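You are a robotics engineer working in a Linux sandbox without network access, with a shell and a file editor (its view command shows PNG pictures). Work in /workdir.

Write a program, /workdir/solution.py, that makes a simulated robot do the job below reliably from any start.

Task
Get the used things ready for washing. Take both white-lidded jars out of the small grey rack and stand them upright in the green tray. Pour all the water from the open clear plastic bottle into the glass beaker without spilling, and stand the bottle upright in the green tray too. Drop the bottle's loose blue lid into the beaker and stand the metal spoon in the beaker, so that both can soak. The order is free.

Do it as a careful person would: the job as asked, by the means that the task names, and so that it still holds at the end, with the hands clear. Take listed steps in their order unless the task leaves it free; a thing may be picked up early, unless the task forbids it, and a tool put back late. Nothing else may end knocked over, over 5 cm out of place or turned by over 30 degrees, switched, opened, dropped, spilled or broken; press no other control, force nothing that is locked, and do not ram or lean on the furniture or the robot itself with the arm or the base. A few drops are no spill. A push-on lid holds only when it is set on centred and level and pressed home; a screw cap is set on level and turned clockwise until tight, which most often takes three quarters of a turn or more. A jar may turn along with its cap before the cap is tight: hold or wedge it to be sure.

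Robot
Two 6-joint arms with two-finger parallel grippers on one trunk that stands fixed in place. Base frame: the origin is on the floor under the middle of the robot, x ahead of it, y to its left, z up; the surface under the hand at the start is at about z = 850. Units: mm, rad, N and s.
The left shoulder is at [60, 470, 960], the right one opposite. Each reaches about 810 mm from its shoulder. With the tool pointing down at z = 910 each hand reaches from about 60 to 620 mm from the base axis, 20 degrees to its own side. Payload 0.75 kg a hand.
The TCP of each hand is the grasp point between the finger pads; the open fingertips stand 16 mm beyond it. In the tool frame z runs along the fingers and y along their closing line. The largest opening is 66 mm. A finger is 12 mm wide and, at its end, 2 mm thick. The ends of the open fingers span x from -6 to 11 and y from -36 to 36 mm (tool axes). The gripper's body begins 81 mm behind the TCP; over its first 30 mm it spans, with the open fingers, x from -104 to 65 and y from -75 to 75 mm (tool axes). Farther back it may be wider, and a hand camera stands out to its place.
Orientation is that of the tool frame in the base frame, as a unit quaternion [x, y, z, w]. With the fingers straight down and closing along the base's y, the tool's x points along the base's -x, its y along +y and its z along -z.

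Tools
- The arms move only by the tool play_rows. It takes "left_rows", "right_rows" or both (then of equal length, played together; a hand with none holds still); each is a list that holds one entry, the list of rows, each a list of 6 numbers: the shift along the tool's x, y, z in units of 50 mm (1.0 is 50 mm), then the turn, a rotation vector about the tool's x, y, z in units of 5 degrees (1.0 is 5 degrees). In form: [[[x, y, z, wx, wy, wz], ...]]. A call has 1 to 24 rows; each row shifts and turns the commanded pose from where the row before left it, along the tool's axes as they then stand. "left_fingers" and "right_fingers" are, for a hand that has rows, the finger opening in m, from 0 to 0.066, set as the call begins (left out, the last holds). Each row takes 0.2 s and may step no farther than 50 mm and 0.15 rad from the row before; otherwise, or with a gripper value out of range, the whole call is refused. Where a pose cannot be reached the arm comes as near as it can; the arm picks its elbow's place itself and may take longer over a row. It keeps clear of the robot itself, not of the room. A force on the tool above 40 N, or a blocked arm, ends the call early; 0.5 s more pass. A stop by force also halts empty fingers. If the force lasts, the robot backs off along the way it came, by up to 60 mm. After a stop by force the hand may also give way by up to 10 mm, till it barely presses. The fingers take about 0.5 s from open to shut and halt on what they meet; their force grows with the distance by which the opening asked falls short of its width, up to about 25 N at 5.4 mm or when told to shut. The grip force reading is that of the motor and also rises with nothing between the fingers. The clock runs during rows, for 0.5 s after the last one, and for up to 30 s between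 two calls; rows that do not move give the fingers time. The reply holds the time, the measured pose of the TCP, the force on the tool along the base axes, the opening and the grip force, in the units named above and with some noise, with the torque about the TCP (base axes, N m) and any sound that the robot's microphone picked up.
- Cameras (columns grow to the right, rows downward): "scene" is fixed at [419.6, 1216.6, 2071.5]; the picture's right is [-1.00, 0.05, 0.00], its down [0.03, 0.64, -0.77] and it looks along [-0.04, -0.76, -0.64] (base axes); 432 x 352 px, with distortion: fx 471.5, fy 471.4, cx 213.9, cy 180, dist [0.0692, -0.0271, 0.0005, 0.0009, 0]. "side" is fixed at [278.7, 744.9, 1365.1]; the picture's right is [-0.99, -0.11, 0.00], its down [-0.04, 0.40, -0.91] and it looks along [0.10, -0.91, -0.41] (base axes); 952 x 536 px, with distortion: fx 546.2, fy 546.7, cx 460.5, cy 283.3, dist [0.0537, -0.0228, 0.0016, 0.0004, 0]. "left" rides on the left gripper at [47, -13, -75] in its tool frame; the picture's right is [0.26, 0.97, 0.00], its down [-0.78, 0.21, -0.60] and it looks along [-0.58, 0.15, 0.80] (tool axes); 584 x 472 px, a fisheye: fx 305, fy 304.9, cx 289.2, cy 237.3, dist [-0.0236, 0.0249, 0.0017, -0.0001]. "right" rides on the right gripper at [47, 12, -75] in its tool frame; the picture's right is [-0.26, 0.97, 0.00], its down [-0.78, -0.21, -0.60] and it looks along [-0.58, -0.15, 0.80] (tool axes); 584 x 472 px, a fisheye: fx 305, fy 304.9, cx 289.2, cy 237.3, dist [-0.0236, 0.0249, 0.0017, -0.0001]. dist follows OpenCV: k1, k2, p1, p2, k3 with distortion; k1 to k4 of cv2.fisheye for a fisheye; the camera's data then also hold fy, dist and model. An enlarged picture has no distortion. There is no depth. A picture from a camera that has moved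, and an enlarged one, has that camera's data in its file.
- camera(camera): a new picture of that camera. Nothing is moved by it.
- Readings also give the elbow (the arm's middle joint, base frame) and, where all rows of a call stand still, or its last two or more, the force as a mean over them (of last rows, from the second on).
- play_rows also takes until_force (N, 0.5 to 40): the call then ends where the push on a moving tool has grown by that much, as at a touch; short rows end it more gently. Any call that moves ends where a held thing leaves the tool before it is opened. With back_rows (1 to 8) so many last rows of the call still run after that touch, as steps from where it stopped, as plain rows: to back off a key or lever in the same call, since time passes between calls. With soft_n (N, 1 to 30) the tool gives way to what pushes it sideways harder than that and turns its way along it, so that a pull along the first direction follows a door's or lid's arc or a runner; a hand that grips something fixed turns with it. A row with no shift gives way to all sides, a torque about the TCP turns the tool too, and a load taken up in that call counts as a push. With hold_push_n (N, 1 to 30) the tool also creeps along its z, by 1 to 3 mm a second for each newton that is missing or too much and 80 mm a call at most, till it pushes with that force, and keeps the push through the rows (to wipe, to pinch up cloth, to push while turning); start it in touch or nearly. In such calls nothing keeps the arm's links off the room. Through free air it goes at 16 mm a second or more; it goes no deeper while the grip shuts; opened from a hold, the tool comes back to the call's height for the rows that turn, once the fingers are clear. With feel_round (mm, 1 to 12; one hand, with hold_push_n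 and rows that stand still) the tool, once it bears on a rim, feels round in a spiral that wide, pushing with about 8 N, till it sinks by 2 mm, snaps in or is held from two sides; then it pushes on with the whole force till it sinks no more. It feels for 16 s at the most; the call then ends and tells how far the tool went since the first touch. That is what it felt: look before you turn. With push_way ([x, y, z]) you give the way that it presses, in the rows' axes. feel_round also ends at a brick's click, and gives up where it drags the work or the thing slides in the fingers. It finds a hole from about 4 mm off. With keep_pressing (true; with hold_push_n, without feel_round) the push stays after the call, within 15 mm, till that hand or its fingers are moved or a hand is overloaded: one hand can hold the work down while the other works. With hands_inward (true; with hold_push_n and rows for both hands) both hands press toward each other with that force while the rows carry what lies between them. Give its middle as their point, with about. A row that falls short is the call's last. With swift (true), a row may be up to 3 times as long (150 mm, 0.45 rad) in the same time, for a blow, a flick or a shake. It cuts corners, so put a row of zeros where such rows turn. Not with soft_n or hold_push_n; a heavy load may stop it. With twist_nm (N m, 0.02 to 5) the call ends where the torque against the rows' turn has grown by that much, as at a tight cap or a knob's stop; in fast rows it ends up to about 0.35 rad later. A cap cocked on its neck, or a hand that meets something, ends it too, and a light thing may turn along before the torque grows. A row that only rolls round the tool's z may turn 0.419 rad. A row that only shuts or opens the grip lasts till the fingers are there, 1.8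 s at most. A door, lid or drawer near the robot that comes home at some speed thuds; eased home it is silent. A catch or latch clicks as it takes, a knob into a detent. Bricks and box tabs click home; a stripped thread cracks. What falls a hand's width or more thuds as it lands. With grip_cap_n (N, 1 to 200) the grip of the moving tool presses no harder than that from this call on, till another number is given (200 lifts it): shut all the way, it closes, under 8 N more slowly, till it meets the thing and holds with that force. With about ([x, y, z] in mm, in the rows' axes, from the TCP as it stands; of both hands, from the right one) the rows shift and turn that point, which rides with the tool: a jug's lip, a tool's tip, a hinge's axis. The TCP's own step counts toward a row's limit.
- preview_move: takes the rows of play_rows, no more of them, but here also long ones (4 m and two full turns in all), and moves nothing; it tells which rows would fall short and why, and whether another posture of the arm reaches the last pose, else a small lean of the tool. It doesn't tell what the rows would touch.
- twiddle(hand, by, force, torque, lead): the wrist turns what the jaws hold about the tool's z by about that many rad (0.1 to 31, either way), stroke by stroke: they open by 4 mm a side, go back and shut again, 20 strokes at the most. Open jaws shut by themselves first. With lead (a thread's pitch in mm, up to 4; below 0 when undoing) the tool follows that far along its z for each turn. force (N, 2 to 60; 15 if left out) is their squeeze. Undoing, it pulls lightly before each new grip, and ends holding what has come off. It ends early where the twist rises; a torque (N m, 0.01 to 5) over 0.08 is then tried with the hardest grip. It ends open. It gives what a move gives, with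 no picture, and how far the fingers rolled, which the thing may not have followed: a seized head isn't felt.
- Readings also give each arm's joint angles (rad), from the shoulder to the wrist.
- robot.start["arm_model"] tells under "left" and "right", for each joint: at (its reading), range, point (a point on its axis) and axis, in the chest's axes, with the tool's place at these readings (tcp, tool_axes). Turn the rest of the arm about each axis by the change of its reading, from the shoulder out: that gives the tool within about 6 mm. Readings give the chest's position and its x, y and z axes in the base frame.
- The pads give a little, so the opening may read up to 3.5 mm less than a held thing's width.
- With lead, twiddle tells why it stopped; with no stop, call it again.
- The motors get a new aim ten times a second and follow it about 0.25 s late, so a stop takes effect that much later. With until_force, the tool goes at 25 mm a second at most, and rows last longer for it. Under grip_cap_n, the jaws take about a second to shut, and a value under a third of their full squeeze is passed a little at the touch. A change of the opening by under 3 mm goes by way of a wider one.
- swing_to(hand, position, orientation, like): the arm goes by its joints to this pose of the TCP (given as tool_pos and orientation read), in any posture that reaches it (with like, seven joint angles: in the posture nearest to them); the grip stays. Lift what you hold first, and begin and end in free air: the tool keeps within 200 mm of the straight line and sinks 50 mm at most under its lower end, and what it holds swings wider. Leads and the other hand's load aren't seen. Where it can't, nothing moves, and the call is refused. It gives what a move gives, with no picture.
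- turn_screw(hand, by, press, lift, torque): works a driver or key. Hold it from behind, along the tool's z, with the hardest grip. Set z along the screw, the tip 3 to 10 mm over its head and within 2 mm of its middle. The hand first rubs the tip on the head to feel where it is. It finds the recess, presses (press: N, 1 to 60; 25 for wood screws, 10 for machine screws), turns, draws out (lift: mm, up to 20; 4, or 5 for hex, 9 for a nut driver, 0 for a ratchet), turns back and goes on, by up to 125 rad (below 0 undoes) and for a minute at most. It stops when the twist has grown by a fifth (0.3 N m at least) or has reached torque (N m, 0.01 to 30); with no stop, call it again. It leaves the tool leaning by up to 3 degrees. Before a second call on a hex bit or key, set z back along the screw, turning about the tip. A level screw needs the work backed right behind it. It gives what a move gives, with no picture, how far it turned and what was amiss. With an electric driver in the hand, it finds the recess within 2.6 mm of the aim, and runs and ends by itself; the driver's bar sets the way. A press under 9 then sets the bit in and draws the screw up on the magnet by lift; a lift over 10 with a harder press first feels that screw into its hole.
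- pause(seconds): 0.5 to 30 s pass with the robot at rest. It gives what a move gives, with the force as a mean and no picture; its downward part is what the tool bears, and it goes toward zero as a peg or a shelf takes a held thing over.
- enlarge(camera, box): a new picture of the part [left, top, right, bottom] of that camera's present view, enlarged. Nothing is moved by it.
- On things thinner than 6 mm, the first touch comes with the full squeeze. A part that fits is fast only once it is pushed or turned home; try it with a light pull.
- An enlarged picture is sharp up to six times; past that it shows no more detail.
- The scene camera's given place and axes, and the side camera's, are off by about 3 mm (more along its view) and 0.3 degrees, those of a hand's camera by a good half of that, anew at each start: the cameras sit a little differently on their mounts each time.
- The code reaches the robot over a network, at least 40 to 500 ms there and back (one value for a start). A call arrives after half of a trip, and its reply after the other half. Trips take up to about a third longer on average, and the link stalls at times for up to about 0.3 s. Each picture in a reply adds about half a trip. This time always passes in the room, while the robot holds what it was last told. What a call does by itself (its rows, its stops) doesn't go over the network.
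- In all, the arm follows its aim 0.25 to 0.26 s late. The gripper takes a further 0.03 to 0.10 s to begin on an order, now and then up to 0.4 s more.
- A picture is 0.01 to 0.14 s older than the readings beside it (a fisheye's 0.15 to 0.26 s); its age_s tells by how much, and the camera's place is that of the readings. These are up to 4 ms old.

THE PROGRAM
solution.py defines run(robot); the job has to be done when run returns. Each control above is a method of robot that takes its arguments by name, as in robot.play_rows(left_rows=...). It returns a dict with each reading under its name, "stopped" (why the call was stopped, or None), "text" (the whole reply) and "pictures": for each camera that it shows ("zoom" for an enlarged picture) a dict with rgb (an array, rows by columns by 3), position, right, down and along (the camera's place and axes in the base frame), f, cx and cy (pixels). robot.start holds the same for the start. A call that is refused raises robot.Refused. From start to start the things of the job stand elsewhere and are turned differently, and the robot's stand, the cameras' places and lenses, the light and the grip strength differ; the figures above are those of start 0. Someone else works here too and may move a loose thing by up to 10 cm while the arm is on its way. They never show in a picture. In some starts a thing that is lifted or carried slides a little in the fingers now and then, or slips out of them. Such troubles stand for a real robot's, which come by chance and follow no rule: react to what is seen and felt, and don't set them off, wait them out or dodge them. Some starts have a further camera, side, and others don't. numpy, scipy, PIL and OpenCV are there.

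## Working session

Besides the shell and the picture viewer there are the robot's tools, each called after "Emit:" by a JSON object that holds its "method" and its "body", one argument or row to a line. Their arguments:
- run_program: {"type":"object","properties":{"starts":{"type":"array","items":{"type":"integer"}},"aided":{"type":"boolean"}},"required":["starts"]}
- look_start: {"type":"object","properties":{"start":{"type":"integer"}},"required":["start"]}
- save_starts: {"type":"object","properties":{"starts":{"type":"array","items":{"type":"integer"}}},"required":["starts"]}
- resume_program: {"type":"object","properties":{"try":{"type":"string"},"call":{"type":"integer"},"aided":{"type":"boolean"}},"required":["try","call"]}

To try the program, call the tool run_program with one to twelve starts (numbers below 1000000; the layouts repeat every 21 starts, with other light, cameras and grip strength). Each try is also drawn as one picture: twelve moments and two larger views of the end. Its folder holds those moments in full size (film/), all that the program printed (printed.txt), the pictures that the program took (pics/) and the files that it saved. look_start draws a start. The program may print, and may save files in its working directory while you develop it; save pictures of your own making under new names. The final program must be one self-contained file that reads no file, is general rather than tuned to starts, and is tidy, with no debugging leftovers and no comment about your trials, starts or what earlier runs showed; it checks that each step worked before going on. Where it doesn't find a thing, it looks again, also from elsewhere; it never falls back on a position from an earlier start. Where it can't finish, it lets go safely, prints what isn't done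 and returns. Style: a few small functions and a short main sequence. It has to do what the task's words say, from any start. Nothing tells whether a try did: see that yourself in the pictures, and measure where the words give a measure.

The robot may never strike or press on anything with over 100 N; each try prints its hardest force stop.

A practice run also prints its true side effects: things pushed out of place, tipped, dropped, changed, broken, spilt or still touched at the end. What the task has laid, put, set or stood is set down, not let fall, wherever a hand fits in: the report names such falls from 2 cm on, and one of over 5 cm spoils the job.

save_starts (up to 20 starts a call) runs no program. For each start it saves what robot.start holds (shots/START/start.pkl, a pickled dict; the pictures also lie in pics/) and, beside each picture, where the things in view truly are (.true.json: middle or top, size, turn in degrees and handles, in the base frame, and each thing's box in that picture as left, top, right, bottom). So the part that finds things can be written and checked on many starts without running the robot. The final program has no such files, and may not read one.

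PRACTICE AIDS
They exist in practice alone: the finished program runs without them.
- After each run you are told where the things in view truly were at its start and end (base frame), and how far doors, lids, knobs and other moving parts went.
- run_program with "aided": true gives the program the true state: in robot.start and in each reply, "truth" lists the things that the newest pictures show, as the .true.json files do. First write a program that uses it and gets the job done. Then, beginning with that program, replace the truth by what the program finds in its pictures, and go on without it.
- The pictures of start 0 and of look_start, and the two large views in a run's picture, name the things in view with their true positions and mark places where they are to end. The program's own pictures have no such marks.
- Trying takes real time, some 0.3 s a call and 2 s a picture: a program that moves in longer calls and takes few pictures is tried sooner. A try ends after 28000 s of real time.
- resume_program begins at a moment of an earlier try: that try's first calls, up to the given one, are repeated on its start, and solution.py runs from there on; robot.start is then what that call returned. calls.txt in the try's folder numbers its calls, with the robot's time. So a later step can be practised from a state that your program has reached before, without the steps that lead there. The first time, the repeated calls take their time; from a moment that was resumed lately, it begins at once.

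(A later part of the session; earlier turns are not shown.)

```bash
cd /workdir/dev; cat p1_geo.py p2_view.py p3_things.py
```

```text
"""Get the used things ready for washing.

The things are found by matching their outlines in the pictures. Each arm is calibrated against
them with its hand camera, and every grasp, pour and set-down is chosen from many candidates by
reach and clearance. Units: mm and rad, in the base frame; poses are 4 x 4 matrices.
"""
from itertools import combinations, product

import cv2
import numpy as np
from scipy.optimize import least_squares
from scipy.spatial.transform import Rotation

X, Y, Z = np.eye(3)
DEG = np.pi / 180
BENCH = 850.0
WORK_AREA = np.array([[235.0, -520.0], [690.0, 380.0]])


class Failed(Exception):
    """A step did not work."""


# ---------------------------------------------------------------------------------- geometry

def shift(offset):
    offset = np.asarray(offset, float)
    pose = np.broadcast_to(np.eye(4), offset.shape[:-1] + (4, 4)).copy()
    pose[..., :3, 3] = offset
    return pose


def turn(axis, angle=1.0):
    vector = np.asarray(angle, float)[..., None] * axis
    pose = shift(np.zeros_like(vector))
    matrices = Rotation.from_rotvec(np.nan_to_num(vector).reshape(-1, 3)).as_matrix()
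    pose[..., :3, :3] = matrices.reshape(vector.shape + (3,))
    return pose


def inverse(pose):
    return np.linalg.inv(pose)


def origin(pose):
    return pose[..., :3, 3]


def rotation_vector(pose):
    return Rotation.from_matrix(pose[..., :3, :3]).as_rotvec()


def placed(pose, points):
    """The points (n x 3) of a body that has this pose."""
    return points @ np.swapaxes(pose[..., :3, :3], -1, -2) + origin(pose)[..., None, :]


def length(vectors):
    return np.linalg.norm(vectors, axis=-1)


def bearing(vectors):
    return np.arctan2(vectors[..., 1], vectors[..., 0])


def wrap(angle):
    return (angle + np.pi) % (2 * np.pi) - np.pi


def grid(*ranges):
    """All combinations of the values, one in a row."""
    return np.stack(np.meshgrid(*ranges, indexing="ij"), -1).reshape(-1, len(ranges)).astype(float)


def attitude(heading, pitch, roll=0.0):
    """The hand points along the heading and down by the pitch; at roll 0 its camera is below."""
    return turn(Z, heading) @ turn(Y, np.pi / 2 + pitch) @ turn(Z, roll)


def straight(start, end, count=12):
    """Poses on the straight way from start to end."""
    part = np.linspace(0, 1, count)
    spin = turn(rotation_vector(end @ inverse(start)), part) @ shift(-origin(start)) @ start
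    return shift(origin(start) + np.outer(part, origin(end) - origin(start))) @ spin


# ---------------------------------------------------------------------------------- pictures

def camera_frame(camera):
    frame = shift(camera["position"])
    frame[:3, :3] = np.array([camera["right"], camera["down"], camera["along"]]).T
    return frame


def to_pixels(camera, points):
    """Where points, given in the camera's own frame, lie in its picture."""
    flat, depth = points[..., :2], points[..., 2]
    radius = np.hypot(flat[..., 0], flat[..., 1]) + 1e-6
    fisheye = camera.get("model") == "fisheye"
    spread = np.arctan2(radius, depth) if fisheye else radius / np.maximum(depth, 1e-3)
    if "dist" in camera:
        k = camera["dist"]
        spread = spread * np.polyval([*(k[3::-1] if fisheye else k[1::-1]), 1], spread * spread)
    return flat * (camera["f"] * spread / radius)[..., None] + [camera["cx"], camera["cy"]]


def sample(image, pixels):
    """The image's values at the pixels (m x n x 2), zero outside."""
    return cv2.remap(image, np.clip(pixels, -9, 9999).astype(np.float32), None, cv2.INTER_LINEAR)


def layers(rgb):
    """Colour, thin edges (cosine and sine of twice their direction) and a layer of ones."""
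    smooth = np.log(cv2.GaussianBlur(rgb.astype(np.float32), (0, 0), 1.0) + 40)
    slope = cv2.Sobel(smooth, -1, 1, 0) + 1j * cv2.Sobel(smooth, -1, 0, 1)
    doubled = (slope ** 2).sum(2)
    energy = np.abs(doubled) + 1e-9
    across = np.sqrt(doubled / energy)
    across, here = np.dstack([across.real, across.imag]), np.dstack(np.indices(energy.shape)[::-1])
    crest = (energy >= sample(energy, here + across)) & (energy > sample(energy, here - across))
    grain = np.percentile(energy[(smooth.mean(2) >= np.median(smooth.mean(2))) & (rgb.min(2) < 250)], 40)
    edges = crest * doubled / (energy + max(12 * grain, 0.004))
    return np.dstack([rgb, edges.real, edges.imag, np.ones(energy.shape)]).astype(np.float32)


class View:
    """A picture, the pose of its camera, and the edges in it."""

    def __init__(self, camera, stack):
        self.camera, self.frame = camera, camera_frame(camera)
        self.colour, self.edges, self.clear = (np.ascontiguousarray(part) for part in np.dsplit(stack, [3, 5]))

    def pixels(self, points):
        return to_pixels(self.camera, placed(inverse(self.frame), points))

    def away(self, pose):
        return length(origin(pose - self.frame))

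    def hide(self, points):
        """Leave out the part of the picture that a body with these corners covers."""
        cv2.fillConvexPoly(self.clear, cv2.convexHull(self.pixels(points).clip(-2000, 2000).astype(np.int32)), 0)

    def facing(self, kind, poses):
        """The poses, but round things turn their x to the camera."""
        if kind.headings:
            return poses
        return shift(origin(poses)) @ turn(Z, bearing(origin(self.frame) - origin(poses)))

    def shown(self, kind, poses):
        """Which share of a thing is in the clear part of the picture, at each pose."""
        return sample(self.clear, self.pixels(placed(poses, kind.hull)).reshape(-1, len(kind.hull), 2)).mean(1)

    def align(self, things, step, count):
        """Turn the camera so that the things fit best, all together."""
        spins = turn(grid(*[np.arange(-count, count + 1) * step] * 3))
        back = self.frame @ inverse(self.frame @ spins)
        scores = sum(self.match(thing.kind, back @ self.facing(thing.kind, thing.pose),
                                0.7 * step * self.away(thing.pose)) for thing in things)
        self.frame = self.frame @ spins[np.argmax(scores)]

    def match(self, kind, poses, blur):
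        """How well the outline of such a thing fits the edges at each pose, from 0 to 1."""
        sigma = max(blur * self.camera["f"] / self.away(poses).mean(), 0.9)
        edges = cv2.GaussianBlur(self.edges, (0, 0), sigma) * (2.5 * sigma)
        points, ahead = kind.outline
        scores = []
        for part in np.array_split(inverse(self.frame) @ poses, len(poses) // 4000 + 1):
            pixels = to_pixels(self.camera, placed(part, points))
            along = (to_pixels(self.camera, placed(part, ahead)) - pixels) @ [1, 1j]
            fit = -(sample(edges, pixels) @ [1, 1j] * along.conj() / (along + 1e-9)).real
            clear = sample(self.clear, pixels)
            score = (np.clip(fit, -0.5, 1) * clear).mean(1) / np.maximum(clear.mean(1), 0.75)
            if kind.tint:
                pixels = to_pixels(self.camera, placed(part, kind.skin))
                clear = sample(self.clear, pixels)
                tinted = (kind.tint(*np.moveaxis(sample(self.colour, pixels), -1, 0)) * clear).sum(1)
                score *= np.minimum(tinted / (0.6 * clear.sum(1) + 0.5), 1)
            scores.append(score)
        return np.concatenate(scores)


def scene_view(robot, points, detail):
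    """The part of the scene camera's view that holds the points, put together from enlargements."""
    camera = robot.start["pictures"]["scene"]
    size = np.array(camera["rgb"].shape[1::-1])
    zoom = np.clip(length(points.mean(0) - camera["position"]) / camera["f"] / detail, 1, 6)
    pixels = to_pixels(camera, placed(inverse(camera_frame(camera)), points))
    tile = np.round(size / zoom)
    low = np.clip(pixels.min(0) - 4, 0, size - tile)
    high = np.clip(pixels.max(0) + 4 - tile, low, size - tile)
    counts = np.ceil((high - low) / (0.92 * tile)).astype(int) + 1
    corners = grid(*[np.linspace(*span) for span in zip(low, high, counts)]).round()
    parts = [robot.enlarge(camera="scene", box=[int(v) for v in (*corner, *(corner + tile))])["pictures"]["zoom"]
             for corner in corners]
    scales = np.array([parts[0]["f"] / part["f"] for part in parts])
    centres = np.array([[part["cx"], part["cy"]] for part in parts]) * scales[:, None]
    places = centres.max(0) - centres
    width, height = (places.max(0) + size).astype(int)
    stack = np.zeros((height, width, 6), np.float32)
    for part, scale, (left, top) in zip(parts, scales, places):
        moved = cv2.warpAffine(layers(part["rgb"]), np.array([[scale, 0, left], [0, scale, top]]), (width, height))
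        stack = np.where(moved[..., 5:] > 0.99, moved, stack)
    return View(dict(parts[0], cx=centres[:, 0].max(), cy=centres[:, 1].max()), stack)


# ------------------------------------------------------------------------------------ things

def strokes(*lines):
    """Points every few millimetres on the lines, and points just ahead of them."""
    lines = [np.array(line, float) for line in lines]
    points = np.vstack([(line[1:] + line[:-1]) / 2 for line in lines])
    steps = np.vstack([np.diff(line, axis=0) for line in lines])
    return points, points + 0.3 * steps / length(steps)[:, None]


def ring(radius, height, count, span=360, centre=(0, 0), squash=1.0):
    """A level arc; x points to the camera, so that a half ring is the near one."""
    angles = np.linspace(-span / 2, span / 2, count + 1) * DEG
    radius /= np.cos(span * DEG / count / 2)
    return np.c_[centre[0] + radius * np.cos(angles), centre[1] + squash * radius * np.sin(angles),
                 np.full(count + 1, height)]


def sides(start, end, count):
    """A line and its mirror image."""
    line = np.linspace(start, end, count + 1)
    return line, line * [1, -1, 1]


def border(long, wide, height, count, corner):
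    """The straight parts of a rounded rectangle."""
    return (*sides((corner - long, wide, height), (long - corner, wide, height), count * 3 // 2),
            *(np.linspace((x, corner - wide, height), (x, wide - corner, height), count + 1) for x in (-long, long)))


class Kind:
    """What a thing looks like and how much room it takes. Its origin is the middle of its foot."""

    def __init__(self, size, lines, headings=0, wall=None, skin=None, tint=None, enough=0.4):
        self.size = np.array(size, float)      # half length, half width, height
        self.outline = strokes(*lines)
        self.headings = headings               # through how many degrees it looks different
        self.wall = wall                       # how thick its wall is, if things go into it
        self.skin, self.tint = skin, tint      # points on it, and a test of their colour
        self.enough = enough                   # the match at which it counts as seen
        self.middle = self.outline[0].mean(0) * Z
        angles = np.arange(8) * np.pi / 4
        rim = np.c_[np.cos(angles), np.sin(angles), np.zeros(8)]
        self.hull = np.vstack([rim, rim + Z / 2, rim + Z]) * self.size


BOTTLE = Kind((25.5, 25.5, 94), [ring(25, 1.5, 12, 170), ring(24, 38, 16), ring(16.3, 94, 10),
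                                 *sides((0, 25.3, 4), (0, 25.3, 68), 12), *sides((-3, 24, 73), (-3, 17, 84), 3)],
              enough=0.3)
BEAKER = Kind((36, 36, 95), [ring(34.7, 94, 36), ring(33.5, 1, 6, 150), *sides((0, 33.7, 4), (0, 33.7, 88), 9)],
              wall=3)
JAR = Kind((18.3, 18.3, 52), [ring(17.7, 51.5, 24), ring(18, 43, 8, 160), *sides((0, 16.7, 18), (0, 17.2, 50), 4)],
           skin=ring(10, 52, 5), tint=lambda r, g, b: (r > 0.72 * g) & (r > 0.7 * b) & (g > 110))
LID = Kind((19, 19, 11), [ring(18.6, 10.6, 20), ring(19, 0.5, 10, 170)],
           skin=ring(11, 11, 5), tint=lambda r, g, b: (b > 1.3 * r) & (b > 1.15 * g))
SPOON = Kind((70, 15, 14), [ring(23, 8, 26, 320, (47.6, 0), 0.6), *sides((-66, 4.2, 2), (-45, 4, 3.5), 3),
                            *sides((-45, 4, 3.5), (20, 1.5, 14), 8)], 360, enough=0.45)
TRAY = Kind((105, 70, 25), border(104, 69, 24.5, 8, 14), 180, wall=7,
            skin=grid((-80, -40, 0, 40, 80), (-45, 0, 45), [20]), tint=lambda r, g, b: (g > 1.2 * r) & (g > b))
RACK = Kind((66, 43, 13), [*border(66.3, 43, 12.6, 4, 6),
                           *(ring(18, 12.6, 6, 360, centre) for centre in grid((-40, 0, 40), (-19, 19)))], 180,
            skin=grid((-58, -20, 20, 58), (-38, 0, 38), [13]), tint=lambda r, g, b: r + g + b < 500, enough=0.35)


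class Thing:
    """A thing of the job. Its pose is None while it is not known, and while it is held."""

    def __init__(self, name, kind, pose=None):
        self.name, self.kind, self.pose = name, kind, pose
        self.mark, self.done = None, False

    def margin(self, points):
        """How far the points lie inside its outline, seen from above."""
        corner = 6 if self.kind.headings else self.kind.size[0]
        flat = np.abs((points - origin(self.pose)) @ self.pose[:3, :2]) - self.kind.size[:2] + corner
        return corner - length(np.maximum(flat, 0)) - np.minimum(flat.max(-1), 0)

    def distance(self, points):
        """How far the points are from it; negative inside."""
        inside = self.margin(points)
        side = np.maximum(-inside, inside - self.kind.wall) if self.kind.wall else -inside
        above = points[..., 2] - self.pose[2, 3] - self.kind.size[2]
        return np.hypot(np.maximum(side, 0), np.maximum(above, 0)) + np.minimum(np.maximum(side, above), 0)


def search(view, kind, guess, reach, depth=0.0, swivel=np.pi, others=()):
    """The pose within reach of the guess, and clear of the others, where such a thing fits best, and its match.

    It is looked for at the guess's height or, with a depth, that far along the line of sight too.
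    """
    reach = np.broadcast_to(reach, 2)
    step = np.clip(reach.max() / 6, 2.0, 5.0 if kind.headings else 3.0)
    sight = placed(guess, kind.middle[None])[0] - origin(view.frame)
    sight = attitude(bearing(sight), -np.arcsin(sight[2] / length(sight)))[:3, :3].T
    axes = np.c_[sight * [[1], [1], [3]] if depth else np.eye(3)[:2], np.zeros(3 if depth else 2)]
    spans = [*reach, depth / 3][:len(axes)]
    if kind.headings:
        axes = np.vstack([axes, [0, 0, 0, 1.6 / kind.size[0]]])
        spans.append(min(swivel, kind.headings * DEG / 2) / axes[-1, 3])
    seeds = np.r_[origin(guess), bearing(guess[:3, 0])] + grid(
        *[np.linspace(-span, span, int(2 * span / step) // 2 * 2 + 3) for span in spans]) @ axes
    for keep in (150, 30, 8, 3, 1):
        poses = view.facing(kind, shift(seeds[:, :3]) @ turn(Z, seeds[:, 3]))
        scores = view.match(kind, poses, max(0.6 * step, 0.5))
        for other in others:
            scores *= other.distance(seeds[:, :3] + kind.middle) > kind.size[1] - 8
        best = np.argsort(-scores)[:keep]
        step /= 2
        around = step * grid(*[(-1, 0, 1)] * len(axes)) @ axes
        seeds = np.unique((seeds[best, None] + around).reshape(-1, 4).round(4), axis=0)
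    return poses[best[0]], scores[best[0]]
```

```bash
cd /workdir/dev; cat p4_arm.py p5_map.py
```

```text
# -------------------------------------------------------------------------------------- arms

UPPER_ARM, FOREARM, TOOL = np.array([59.6, 0.0, 300.0]), 300.0, 199.8
# Spread of an arm's errors: joint zeros, sag, tilt and shift of its foot, place of its camera.
ERROR_SPREAD = np.r_[DEG * np.array([1.5, 1.2, 1.2, 4, 1.5, 3, 0.6, 0.6, 1.2, 1.2]), 8, 8, 6, 1.5, 1.5, 2]
# By how much a joint's aim has to lead it against friction, going down and going up.
FRICTION = np.array([[-0.003, -0.030, -0.011, -0.005, -0.008, -0.005],
                     [0.003, 0.009, 0.007, 0.005, 0.003, 0.007]])


def block(*spans):
    return grid(*[np.linspace(low, high, int((high - low) / 26) + 2) for low, high in spans])


def fingers(opening):
    """Points on each of the two fingers, in the tool frame."""
    tip, root = grid((-6, 0, 7), (0, 2), [16]), grid((-26, 0, 26), (0, 28), [-55])
    finger = np.linspace(tip, root, 6).reshape(-1, 3) + opening / 2 * Y
    return finger, finger * [1, -1, 1]


# The rest of the hand: the fingers' rail, the motors, the camera, and the bracket across from it.
HAND = np.vstack([block((-24, 24), (-75, 75), (-102, -81)), block((-40, 20), (-25, 25), (-180, -110)),
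                  block((40, 64), (-22, 22), (-102, -76)), block((-112, -62), (-21, 21), (-148, -100))])


class Arm:
    """One arm. Joint angles are those that its motors read, poses are where the hand truly is."""

    def __init__(self, robot, name):
        model = robot.start["arm_model"][name]
        self.robot, self.name = robot, name
        self.shoulder = np.add(model["point"][1], robot.start["chest position"])
        self.mirror = np.sign(model["axis"][0][2])
        self.limits = np.delete(model["range"], 2, 0).T
        self.errors = np.zeros(len(ERROR_SPREAD))
        self.extra_friction = np.zeros((2, 6))
        self.sightings = []
        self.held = self.grip = None       # what the hand holds, and the hand's pose in that thing's frame
        self.read(robot.start)
        self.aim = self.joints
        self.camera = robot.start["pictures"][name]
        self.mount = inverse(self.links(self.joints)[1]) @ camera_frame(self.camera)

    def read(self, reply):
        self.joints = np.delete(reply[f"{self.name}_joint angles"], 2)
        self.width = reply[f"{self.name}_width"]

    def links(self, q):
        """Poses of the elbow and of the tool for an arm without errors."""
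        m = self.mirror
        elbow = (shift(self.shoulder) @ turn(Z, m * q[..., 0]) @ turn(Y, q[..., 1])
                 @ shift(UPPER_ARM) @ turn(Y, q[..., 2]))
        wrist = turn(Z, m * q[..., 3]) @ turn(Y, q[..., 4]) @ turn(Z, m * q[..., 5])
        return elbow, elbow @ shift(FOREARM * Z) @ wrist @ shift(TOOL * Z)

    @staticmethod
    def load(q):
        """Gravity's torque on the shoulder and on the elbow, about 1 at a usual reach."""
        lean = q[..., 1] + q[..., 2]
        elbow = np.sin(lean) + 0.23 * np.sin(lean + q[..., 4] * np.cos(q[..., 3]))
        return np.stack([0.86 * np.sin(q[..., 1] + 0.2) + 0.6 * elbow, elbow], -1)

    def offsets(self, q, errors):
        sag = np.zeros(np.shape(q))
        sag[..., 1:3] = self.load(q) * errors[6:8]
        return errors[:6] + sag

    def foot(self, errors):
        return shift(self.shoulder + errors[10:13]) @ turn(np.r_[errors[8:10], 0]) @ shift(-self.shoulder)

    def pose(self, q=None, errors=None):
        q = self.joints if q is None else q
        errors = self.errors if errors is None else errors
        return self.foot(errors) @ self.links(q + self.offsets(q, errors))[1]

    def camera_pose(self, q, errors):
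        return self.pose(q, errors) @ shift(errors[13:16]) @ self.mount

    def calibrated(self):
        """Whether its camera has seen enough of the things, from two postures at least."""
        return len(self.sightings) >= 5 and len({tuple(sighting[0]) for sighting in self.sightings}) >= 2

    def cargo(self):
        return placed(inverse(self.grip), self.held.kind.hull)

    def body(self, q, opening):
        """Points on the hand and along the forearm, and how thick the arm is round them."""
        hand = np.vstack([*fingers(opening), HAND])
        forearm = placed(self.links(q)[0], np.outer([300, 250, 200, 150], Z))
        return np.concatenate([placed(self.pose(q), hand), forearm], -2), np.r_[np.zeros(len(hand)), [45] * 4]

    def strain(self, q):
        """What each series of joint angles costs; infinite if the arm cannot go through it."""
        room = np.minimum(q - self.limits[0], self.limits[1] - q).min(-1)
        elbow, wrist = q[..., 2], np.abs(q[..., 4])
        cost = (30 * np.maximum(0.35 - room, 0) ** 2 + 6 * np.maximum(1.1 - elbow, 0) ** 2
                + 10 * np.maximum(0.6 - wrist, 0) ** 2 + 0.2 * q[..., 3] ** 2 + 0.05 * q[..., 5] ** 2)
        smooth = (np.abs(np.diff(q, axis=-2)) < 0.6).all((-1, -2))
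        return np.where(((room > 0.08) & (elbow > 0.55) & (wrist > 0.2)).all(-1) & smooth, cost.max(-1), np.inf)

    def view(self, camera):
        """The hand camera's view, seen from the tool frame, without what the fingers and their load hide."""
        view = View(camera, layers(camera["rgb"]))
        rows, columns = np.indices(view.clear.shape[:2])
        view.clear[np.hypot(columns - camera["cx"], rows - camera["cy"]) > 1.04 * camera["f"]] = 0
        view.frame = self.mount
        for finger in fingers(self.width - 3):
            view.hide(np.vstack([finger + X, finger[-6:] * [1, 1.2, 1.45]]))
        if self.held:
            view.hide(self.cargo())
        return view

    def picture(self):
        reply = self.robot.camera(camera=self.name)
        self.read(reply)
        view = self.view(reply["pictures"][self.name])
        view.frame = self.camera_pose(self.joints, self.errors)
        return view

    def solve(self, pose, flip):
        """Joint angles for the pose, with the wrist bent down (flip 1) or up (-1); NaN if too far."""
        pose = inverse(self.foot(self.errors)) @ pose
        wrist = origin(pose) - TOOL * pose[..., :3, 2] - self.shoulder
        upper, crank = length(UPPER_ARM), np.arctan2(UPPER_ARM[0], UPPER_ARM[2])
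        cosine = (length(wrist) ** 2 - upper ** 2 - FOREARM ** 2) / (2 * upper * FOREARM)
        bend = np.arccos(np.where(np.abs(cosine) < 1, cosine, np.nan))
        lean = (np.arctan2(length(wrist[..., :2]), wrist[..., 2])
                - np.arctan2(FOREARM * np.sin(bend), upper + FOREARM * np.cos(bend)))
        rest = turn(Y, -lean - bend) @ turn(Z, -bearing(wrist)) @ pose
        q = np.stack([self.mirror * bearing(wrist), lean - crank, bend + crank,
                      self.mirror * np.arctan2(flip * rest[..., 1, 2], flip * rest[..., 0, 2]),
                      flip * np.arccos(np.clip(rest[..., 2, 2], -1, 1)),
                      self.mirror * np.arctan2(flip * rest[..., 2, 1], -flip * rest[..., 2, 0])], -1)
        return wrap(q - self.offsets(q, self.errors))

    def friction(self, q):
        lead = FRICTION.copy()
        lead[0, 1] *= max(self.load(q)[0], 0.3)
        return lead + self.extra_friction

    def timed(self, path, speed):
        """One set of joint angles for each row, starting and ending softly."""
        tools = self.links(path)[1]
        steps = inverse(tools[:-1]) @ tools[1:]
        rows = np.max([length(origin(steps)) / 32, length(rotation_vector(steps)) / 0.1,
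                       np.abs(np.diff(path, axis=0)).max(1) / 0.14], 0) / speed
        rows = np.r_[0, np.cumsum(rows)]
        count = int(rows[-1]) + 3
        pace = np.cumsum(np.minimum(np.minimum(np.arange(count), np.arange(count)[::-1]) + 1, 3))
        return np.stack([np.interp(pace / pace[-1] * rows[-1], rows, joint) for joint in path.T], -1)

    def play(self, aims, **options):
        """Command the joint angles row by row; returns why the robot stopped, if it did."""
        for first in range(0, len(aims), 24):
            part = aims[first:first + 24]
            tools = self.links(np.vstack([self.aim, part]))[1]
            steps = inverse(tools[:-1]) @ tools[1:]
            rows = np.hstack([origin(steps) / 50, rotation_vector(steps) / (5 * DEG)])
            reply = self.robot.play_rows(**{f"{self.name}_rows": [rows.tolist()]}, **options)
            self.read(reply)
            self.aim = self.joints if reply["stopped"] else part[-1]
            if reply["stopped"]:
                return reply["stopped"]
        return None

    def follow(self, path, speed=1.0, **options):
        """Go through the joint angles, with each joint's aim leading it by its friction."""
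        start, way = self.joints, np.zeros(6, int)
        lead, last, aims = self.aim - start, start, []
        wanted = lead.copy()
        path = self.timed(np.vstack([start, path]), speed)
        for q in np.vstack([path, path[-1]]):
            moving = np.abs(q - last) > 0.002
            way = np.where(moving, np.sign(q - last), way)
            last = np.where(moving, q, last)
            down, up = self.friction(q)
            wanted = np.where(way > 0, up, np.where(way < 0, down, wanted))
            lead = lead + np.clip(wanted - lead, -0.015, 0.015)
            aims.append(q + lead)
        stopped = self.play(np.array(aims), **options)
        if not stopped:
            miss = np.clip(path[-1] - self.joints, -0.01, 0.01)
            self.extra_friction += 0.7 * miss * [way < 0, way > 0]
        return stopped

    def settle(self, q):
        """Correct what friction has left of the way to the joint angles."""
        for _ in range(2):
            if length(origin(self.pose(q) - self.pose())) > 3:
                self.follow(q[None])

    def anchor(self):
        """Command the present aim as an absolute pose, since rows only add to the last command."""
        tool = self.links(self.aim)[1]
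        self.read(self.robot.swing_to(hand=self.name, position=origin(tool).tolist(),
                                      orientation=Rotation.from_matrix(tool[:3, :3]).as_quat().tolist(),
                                      like=np.insert(self.aim, 2, 0).tolist()))

    def open(self, opening):
        self.play(np.array([self.aim]), **{f"{self.name}_fingers": opening / 1000})


# --------------------------------------------------------------------------------------- map

# The fixed equipment, as boxes from the rack's place: control panel, cell, crucibles, mixer, dispenser.
EQUIPMENT = np.array([[[177, -730, 120], [400, -475, 290]], [[150, -705, 140], [400, -605, 270]], [[310, -2000, 0], [900, 2000, 900]],
                      [[240, -2000, 0], [900, -440, 900]], [[240, 140, 0], [900, 2000, 900]],
                      [[75, -725, 0], [155, -595, 45]], [[-55, -1100, 0], [400, -790, 170]],
                      [[110, 170, 0], [400, 480, 230]]], float)
STAND = np.array([[[-2000, -2000, 0], [2000, 2000, BENCH - 8]], [[-2000, -2000, 0], [190, 2000, BENCH + 45]]])


class Map:
    """Where the things are. Each place at which a thing has stood is a mark for calibrating the arms."""

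    def __init__(self, robot):
        self.robot, self.arms = robot, [Arm(robot, "left"), Arm(robot, "right")]
        self.things = [Thing("tray", TRAY), Thing("rack", RACK), Thing("beaker", BEAKER), Thing("lid", LID),
                       Thing("first jar", JAR), Thing("second jar", JAR), Thing("bottle", BOTTLE), Thing("spoon", SPOON)]
        self.tray, self.rack, self.beaker, self.lid, *self.jars, self.bottle, self.spoon = self.things
        self.boxes, self.view = STAND, None
        self.marks = np.zeros((0, 3))      # the middles of the things, as first given
        self.spreads = np.zeros(0)         # how far off these may be
        self.fixes = np.zeros((0, 2))      # by how many spreads they were found to be off

    def standing(self, *but):
        return [thing for thing in self.things if thing.pose is not None and thing not in but]

    def holder(self, thing):
        return next((arm for arm in self.arms if arm.held is thing), None)

    def gaps(self, points, thickness, *but):
        """For each obstacle, how near the points (... x n x 3) come to it."""
        x, y, z = np.ascontiguousarray(np.moveaxis(points, -1, 0), np.float32)
        boxes = [np.maximum.reduce([abs(v - (a + b) / 2) - (b - a) / 2 for v, a, b in zip((x, y, z), *box.tolist())])
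                 for box in self.boxes]
        return (np.stack(boxes + [thing.distance(points) for thing in self.standing(*but)], -2) - thickness).min(-1)

    def put(self, thing, pose, spread):
        thing.pose, thing.mark = pose, len(self.marks)
        self.marks = np.vstack([self.marks, origin(pose) + thing.kind.middle])
        self.spreads = np.r_[self.spreads, spread]
        self.fixes = np.vstack([self.fixes, [0, 0]])
        if thing is self.rack and len(self.boxes) == len(STAND):
            self.boxes = np.vstack([STAND, EQUIPMENT + origin(pose)])

    def places(self, fixes):
        return self.marks + np.c_[fixes * self.spreads[:, None], np.zeros(len(fixes))]

    def grounded(self, thing, pose, view):
        """The pose, slid along the line of sight until the thing stands on what is under it."""
        ray = origin(pose - view.frame) + thing.kind.middle
        holders = [holder for holder in self.standing(thing) if holder in (self.tray, self.rack)]
        floor = BENCH + 4 * any(holder.margin(origin(pose)) > 10 for holder in holders)
        place = origin(pose) + ray * (floor - pose[2, 3]) / ray[2]
        return shift(place) @ turn(Z, bearing(pose[:3, 0]) if thing.kind.headings else 0)

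    def seek(self, thing, view, centre, reach, spread):
        """Search the view widely for the thing, and put it where it is found."""
        pose, score = search(view, thing.kind, shift([*centre[:2], BENCH + 2]), reach, others=self.standing(thing))
        trace('  seek', thing, score, pose, view)
        if score > thing.kind.enough + 0.05:
            self.put(thing, self.grounded(thing, pose, view), spread)
        return score > thing.kind.enough + 0.05

    def survey(self):
        """Look with the scene camera for the things whose places are not known."""
        view = scene_view(self.robot, grid(*WORK_AREA.T, [BENCH, BENCH + 100]), 1.0)
        for thing in self.things:
            if thing.pose is None and not thing.done and not self.holder(thing):
                self.seek(thing, view, WORK_AREA.mean(0), (WORK_AREA[1] - WORK_AREA[0]) / 2, 1.5)

    def adjust(self):
        """Fit the arms' errors and the marks to all that the hand cameras have seen."""
        arms = [arm for arm in self.arms if arm.sightings]
        if not arms:
            return
        tables = [[np.array(column) for column in zip(*arm.sightings)] for arm in arms]
        split = len(arms) * len(ERROR_SPREAD)

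        def misses(x):
            places, out = self.places(x[split:].reshape(-1, 2)), [x]
            for arm, errors, (q, mark, seen, weight) in zip(arms, x[:split].reshape(len(arms), -1), tables):
                camera = arm.camera_pose(q, errors * ERROR_SPREAD)
                out.append(((placed(inverse(camera), places[mark, None]) - seen[:, None]) @ weight).ravel())
            return np.concatenate(out)

        x = np.concatenate([arm.errors / ERROR_SPREAD for arm in arms] + [self.fixes.ravel()])
        x = least_squares(misses, x, loss="soft_l1", f_scale=1.5, ftol=1e-3, max_nfev=15).x
        for arm, errors in zip(arms, x[:split].reshape(len(arms), -1)):
            arm.errors = errors * ERROR_SPREAD
        self.fixes = x[split:].reshape(-1, 2)
        for thing in self.standing():
            place = self.places(self.fixes)[thing.mark] - thing.kind.middle
            thing.pose = shift(place - origin(thing.pose)) @ thing.pose

    def in_sight(self, view):
        return [thing for thing in self.standing()
                if view.away(thing.pose) < 520 and view.shown(thing.kind, thing.pose) > 0.6]

    def calibrate(self, arm, view):
        """Measure the things that are where they should be; returns their poses in the camera's frame."""
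        seen = {}
        for thing in self.in_sight(view):
            away = view.away(thing.pose)
            pose, score = search(view, thing.kind, thing.pose, 4 + 0.015 * away, 0.05 * away, 4 * DEG)
            trace('  see', thing, score, pose, view)
            if score > thing.kind.enough:
                seen[thing] = inverse(view.frame) @ pose
                middle = placed(seen[thing], thing.kind.middle[None])[0]
                along = np.outer(middle, middle) / (middle @ middle)
                weight = ((np.eye(3) - along) / (0.5 + 0.003 * away)
                          + along / (away * (0.004 + 0.0015 * away / thing.kind.size[1])))
                arm.sightings.append((arm.joints, thing.mark, middle, weight))
        self.adjust()
        view.frame = arm.camera_pose(arm.joints, arm.errors)
        return seen

    def look(self, arm):
        """Look with the arm's camera, improve its calibration, follow what has moved; returns the things seen."""
        view = self.view = arm.picture()
        if not arm.calibrated():
            earlier = list(arm.sightings)
            view.align(self.standing(), 1.5 * DEG, 6)
            view.align(self.standing(), 0.5 * DEG, 3)
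            self.calibrate(arm, view)
            arm.sightings = earlier
        seen = self.calibrate(arm, view)
        if not arm.calibrated():
            return list(seen)
        for thing, local in seen.items():
            pose, away = self.grounded(thing, view.frame @ local, view), view.away(thing.pose)
            if away < 300 and length(origin(pose - thing.pose)) > 2 + 0.015 * away:
                self.put(thing, pose, 4)
            elif away < 300:
                thing.pose = shift(origin(thing.pose)) @ turn(Z, bearing(pose[:3, 0]))
        missing = [thing for thing in self.in_sight(view) if thing not in seen and view.away(thing.pose) < 380]
        return list(seen) + [thing for thing in missing if self.seek(thing, view, origin(thing.pose), 115, 4)]
```

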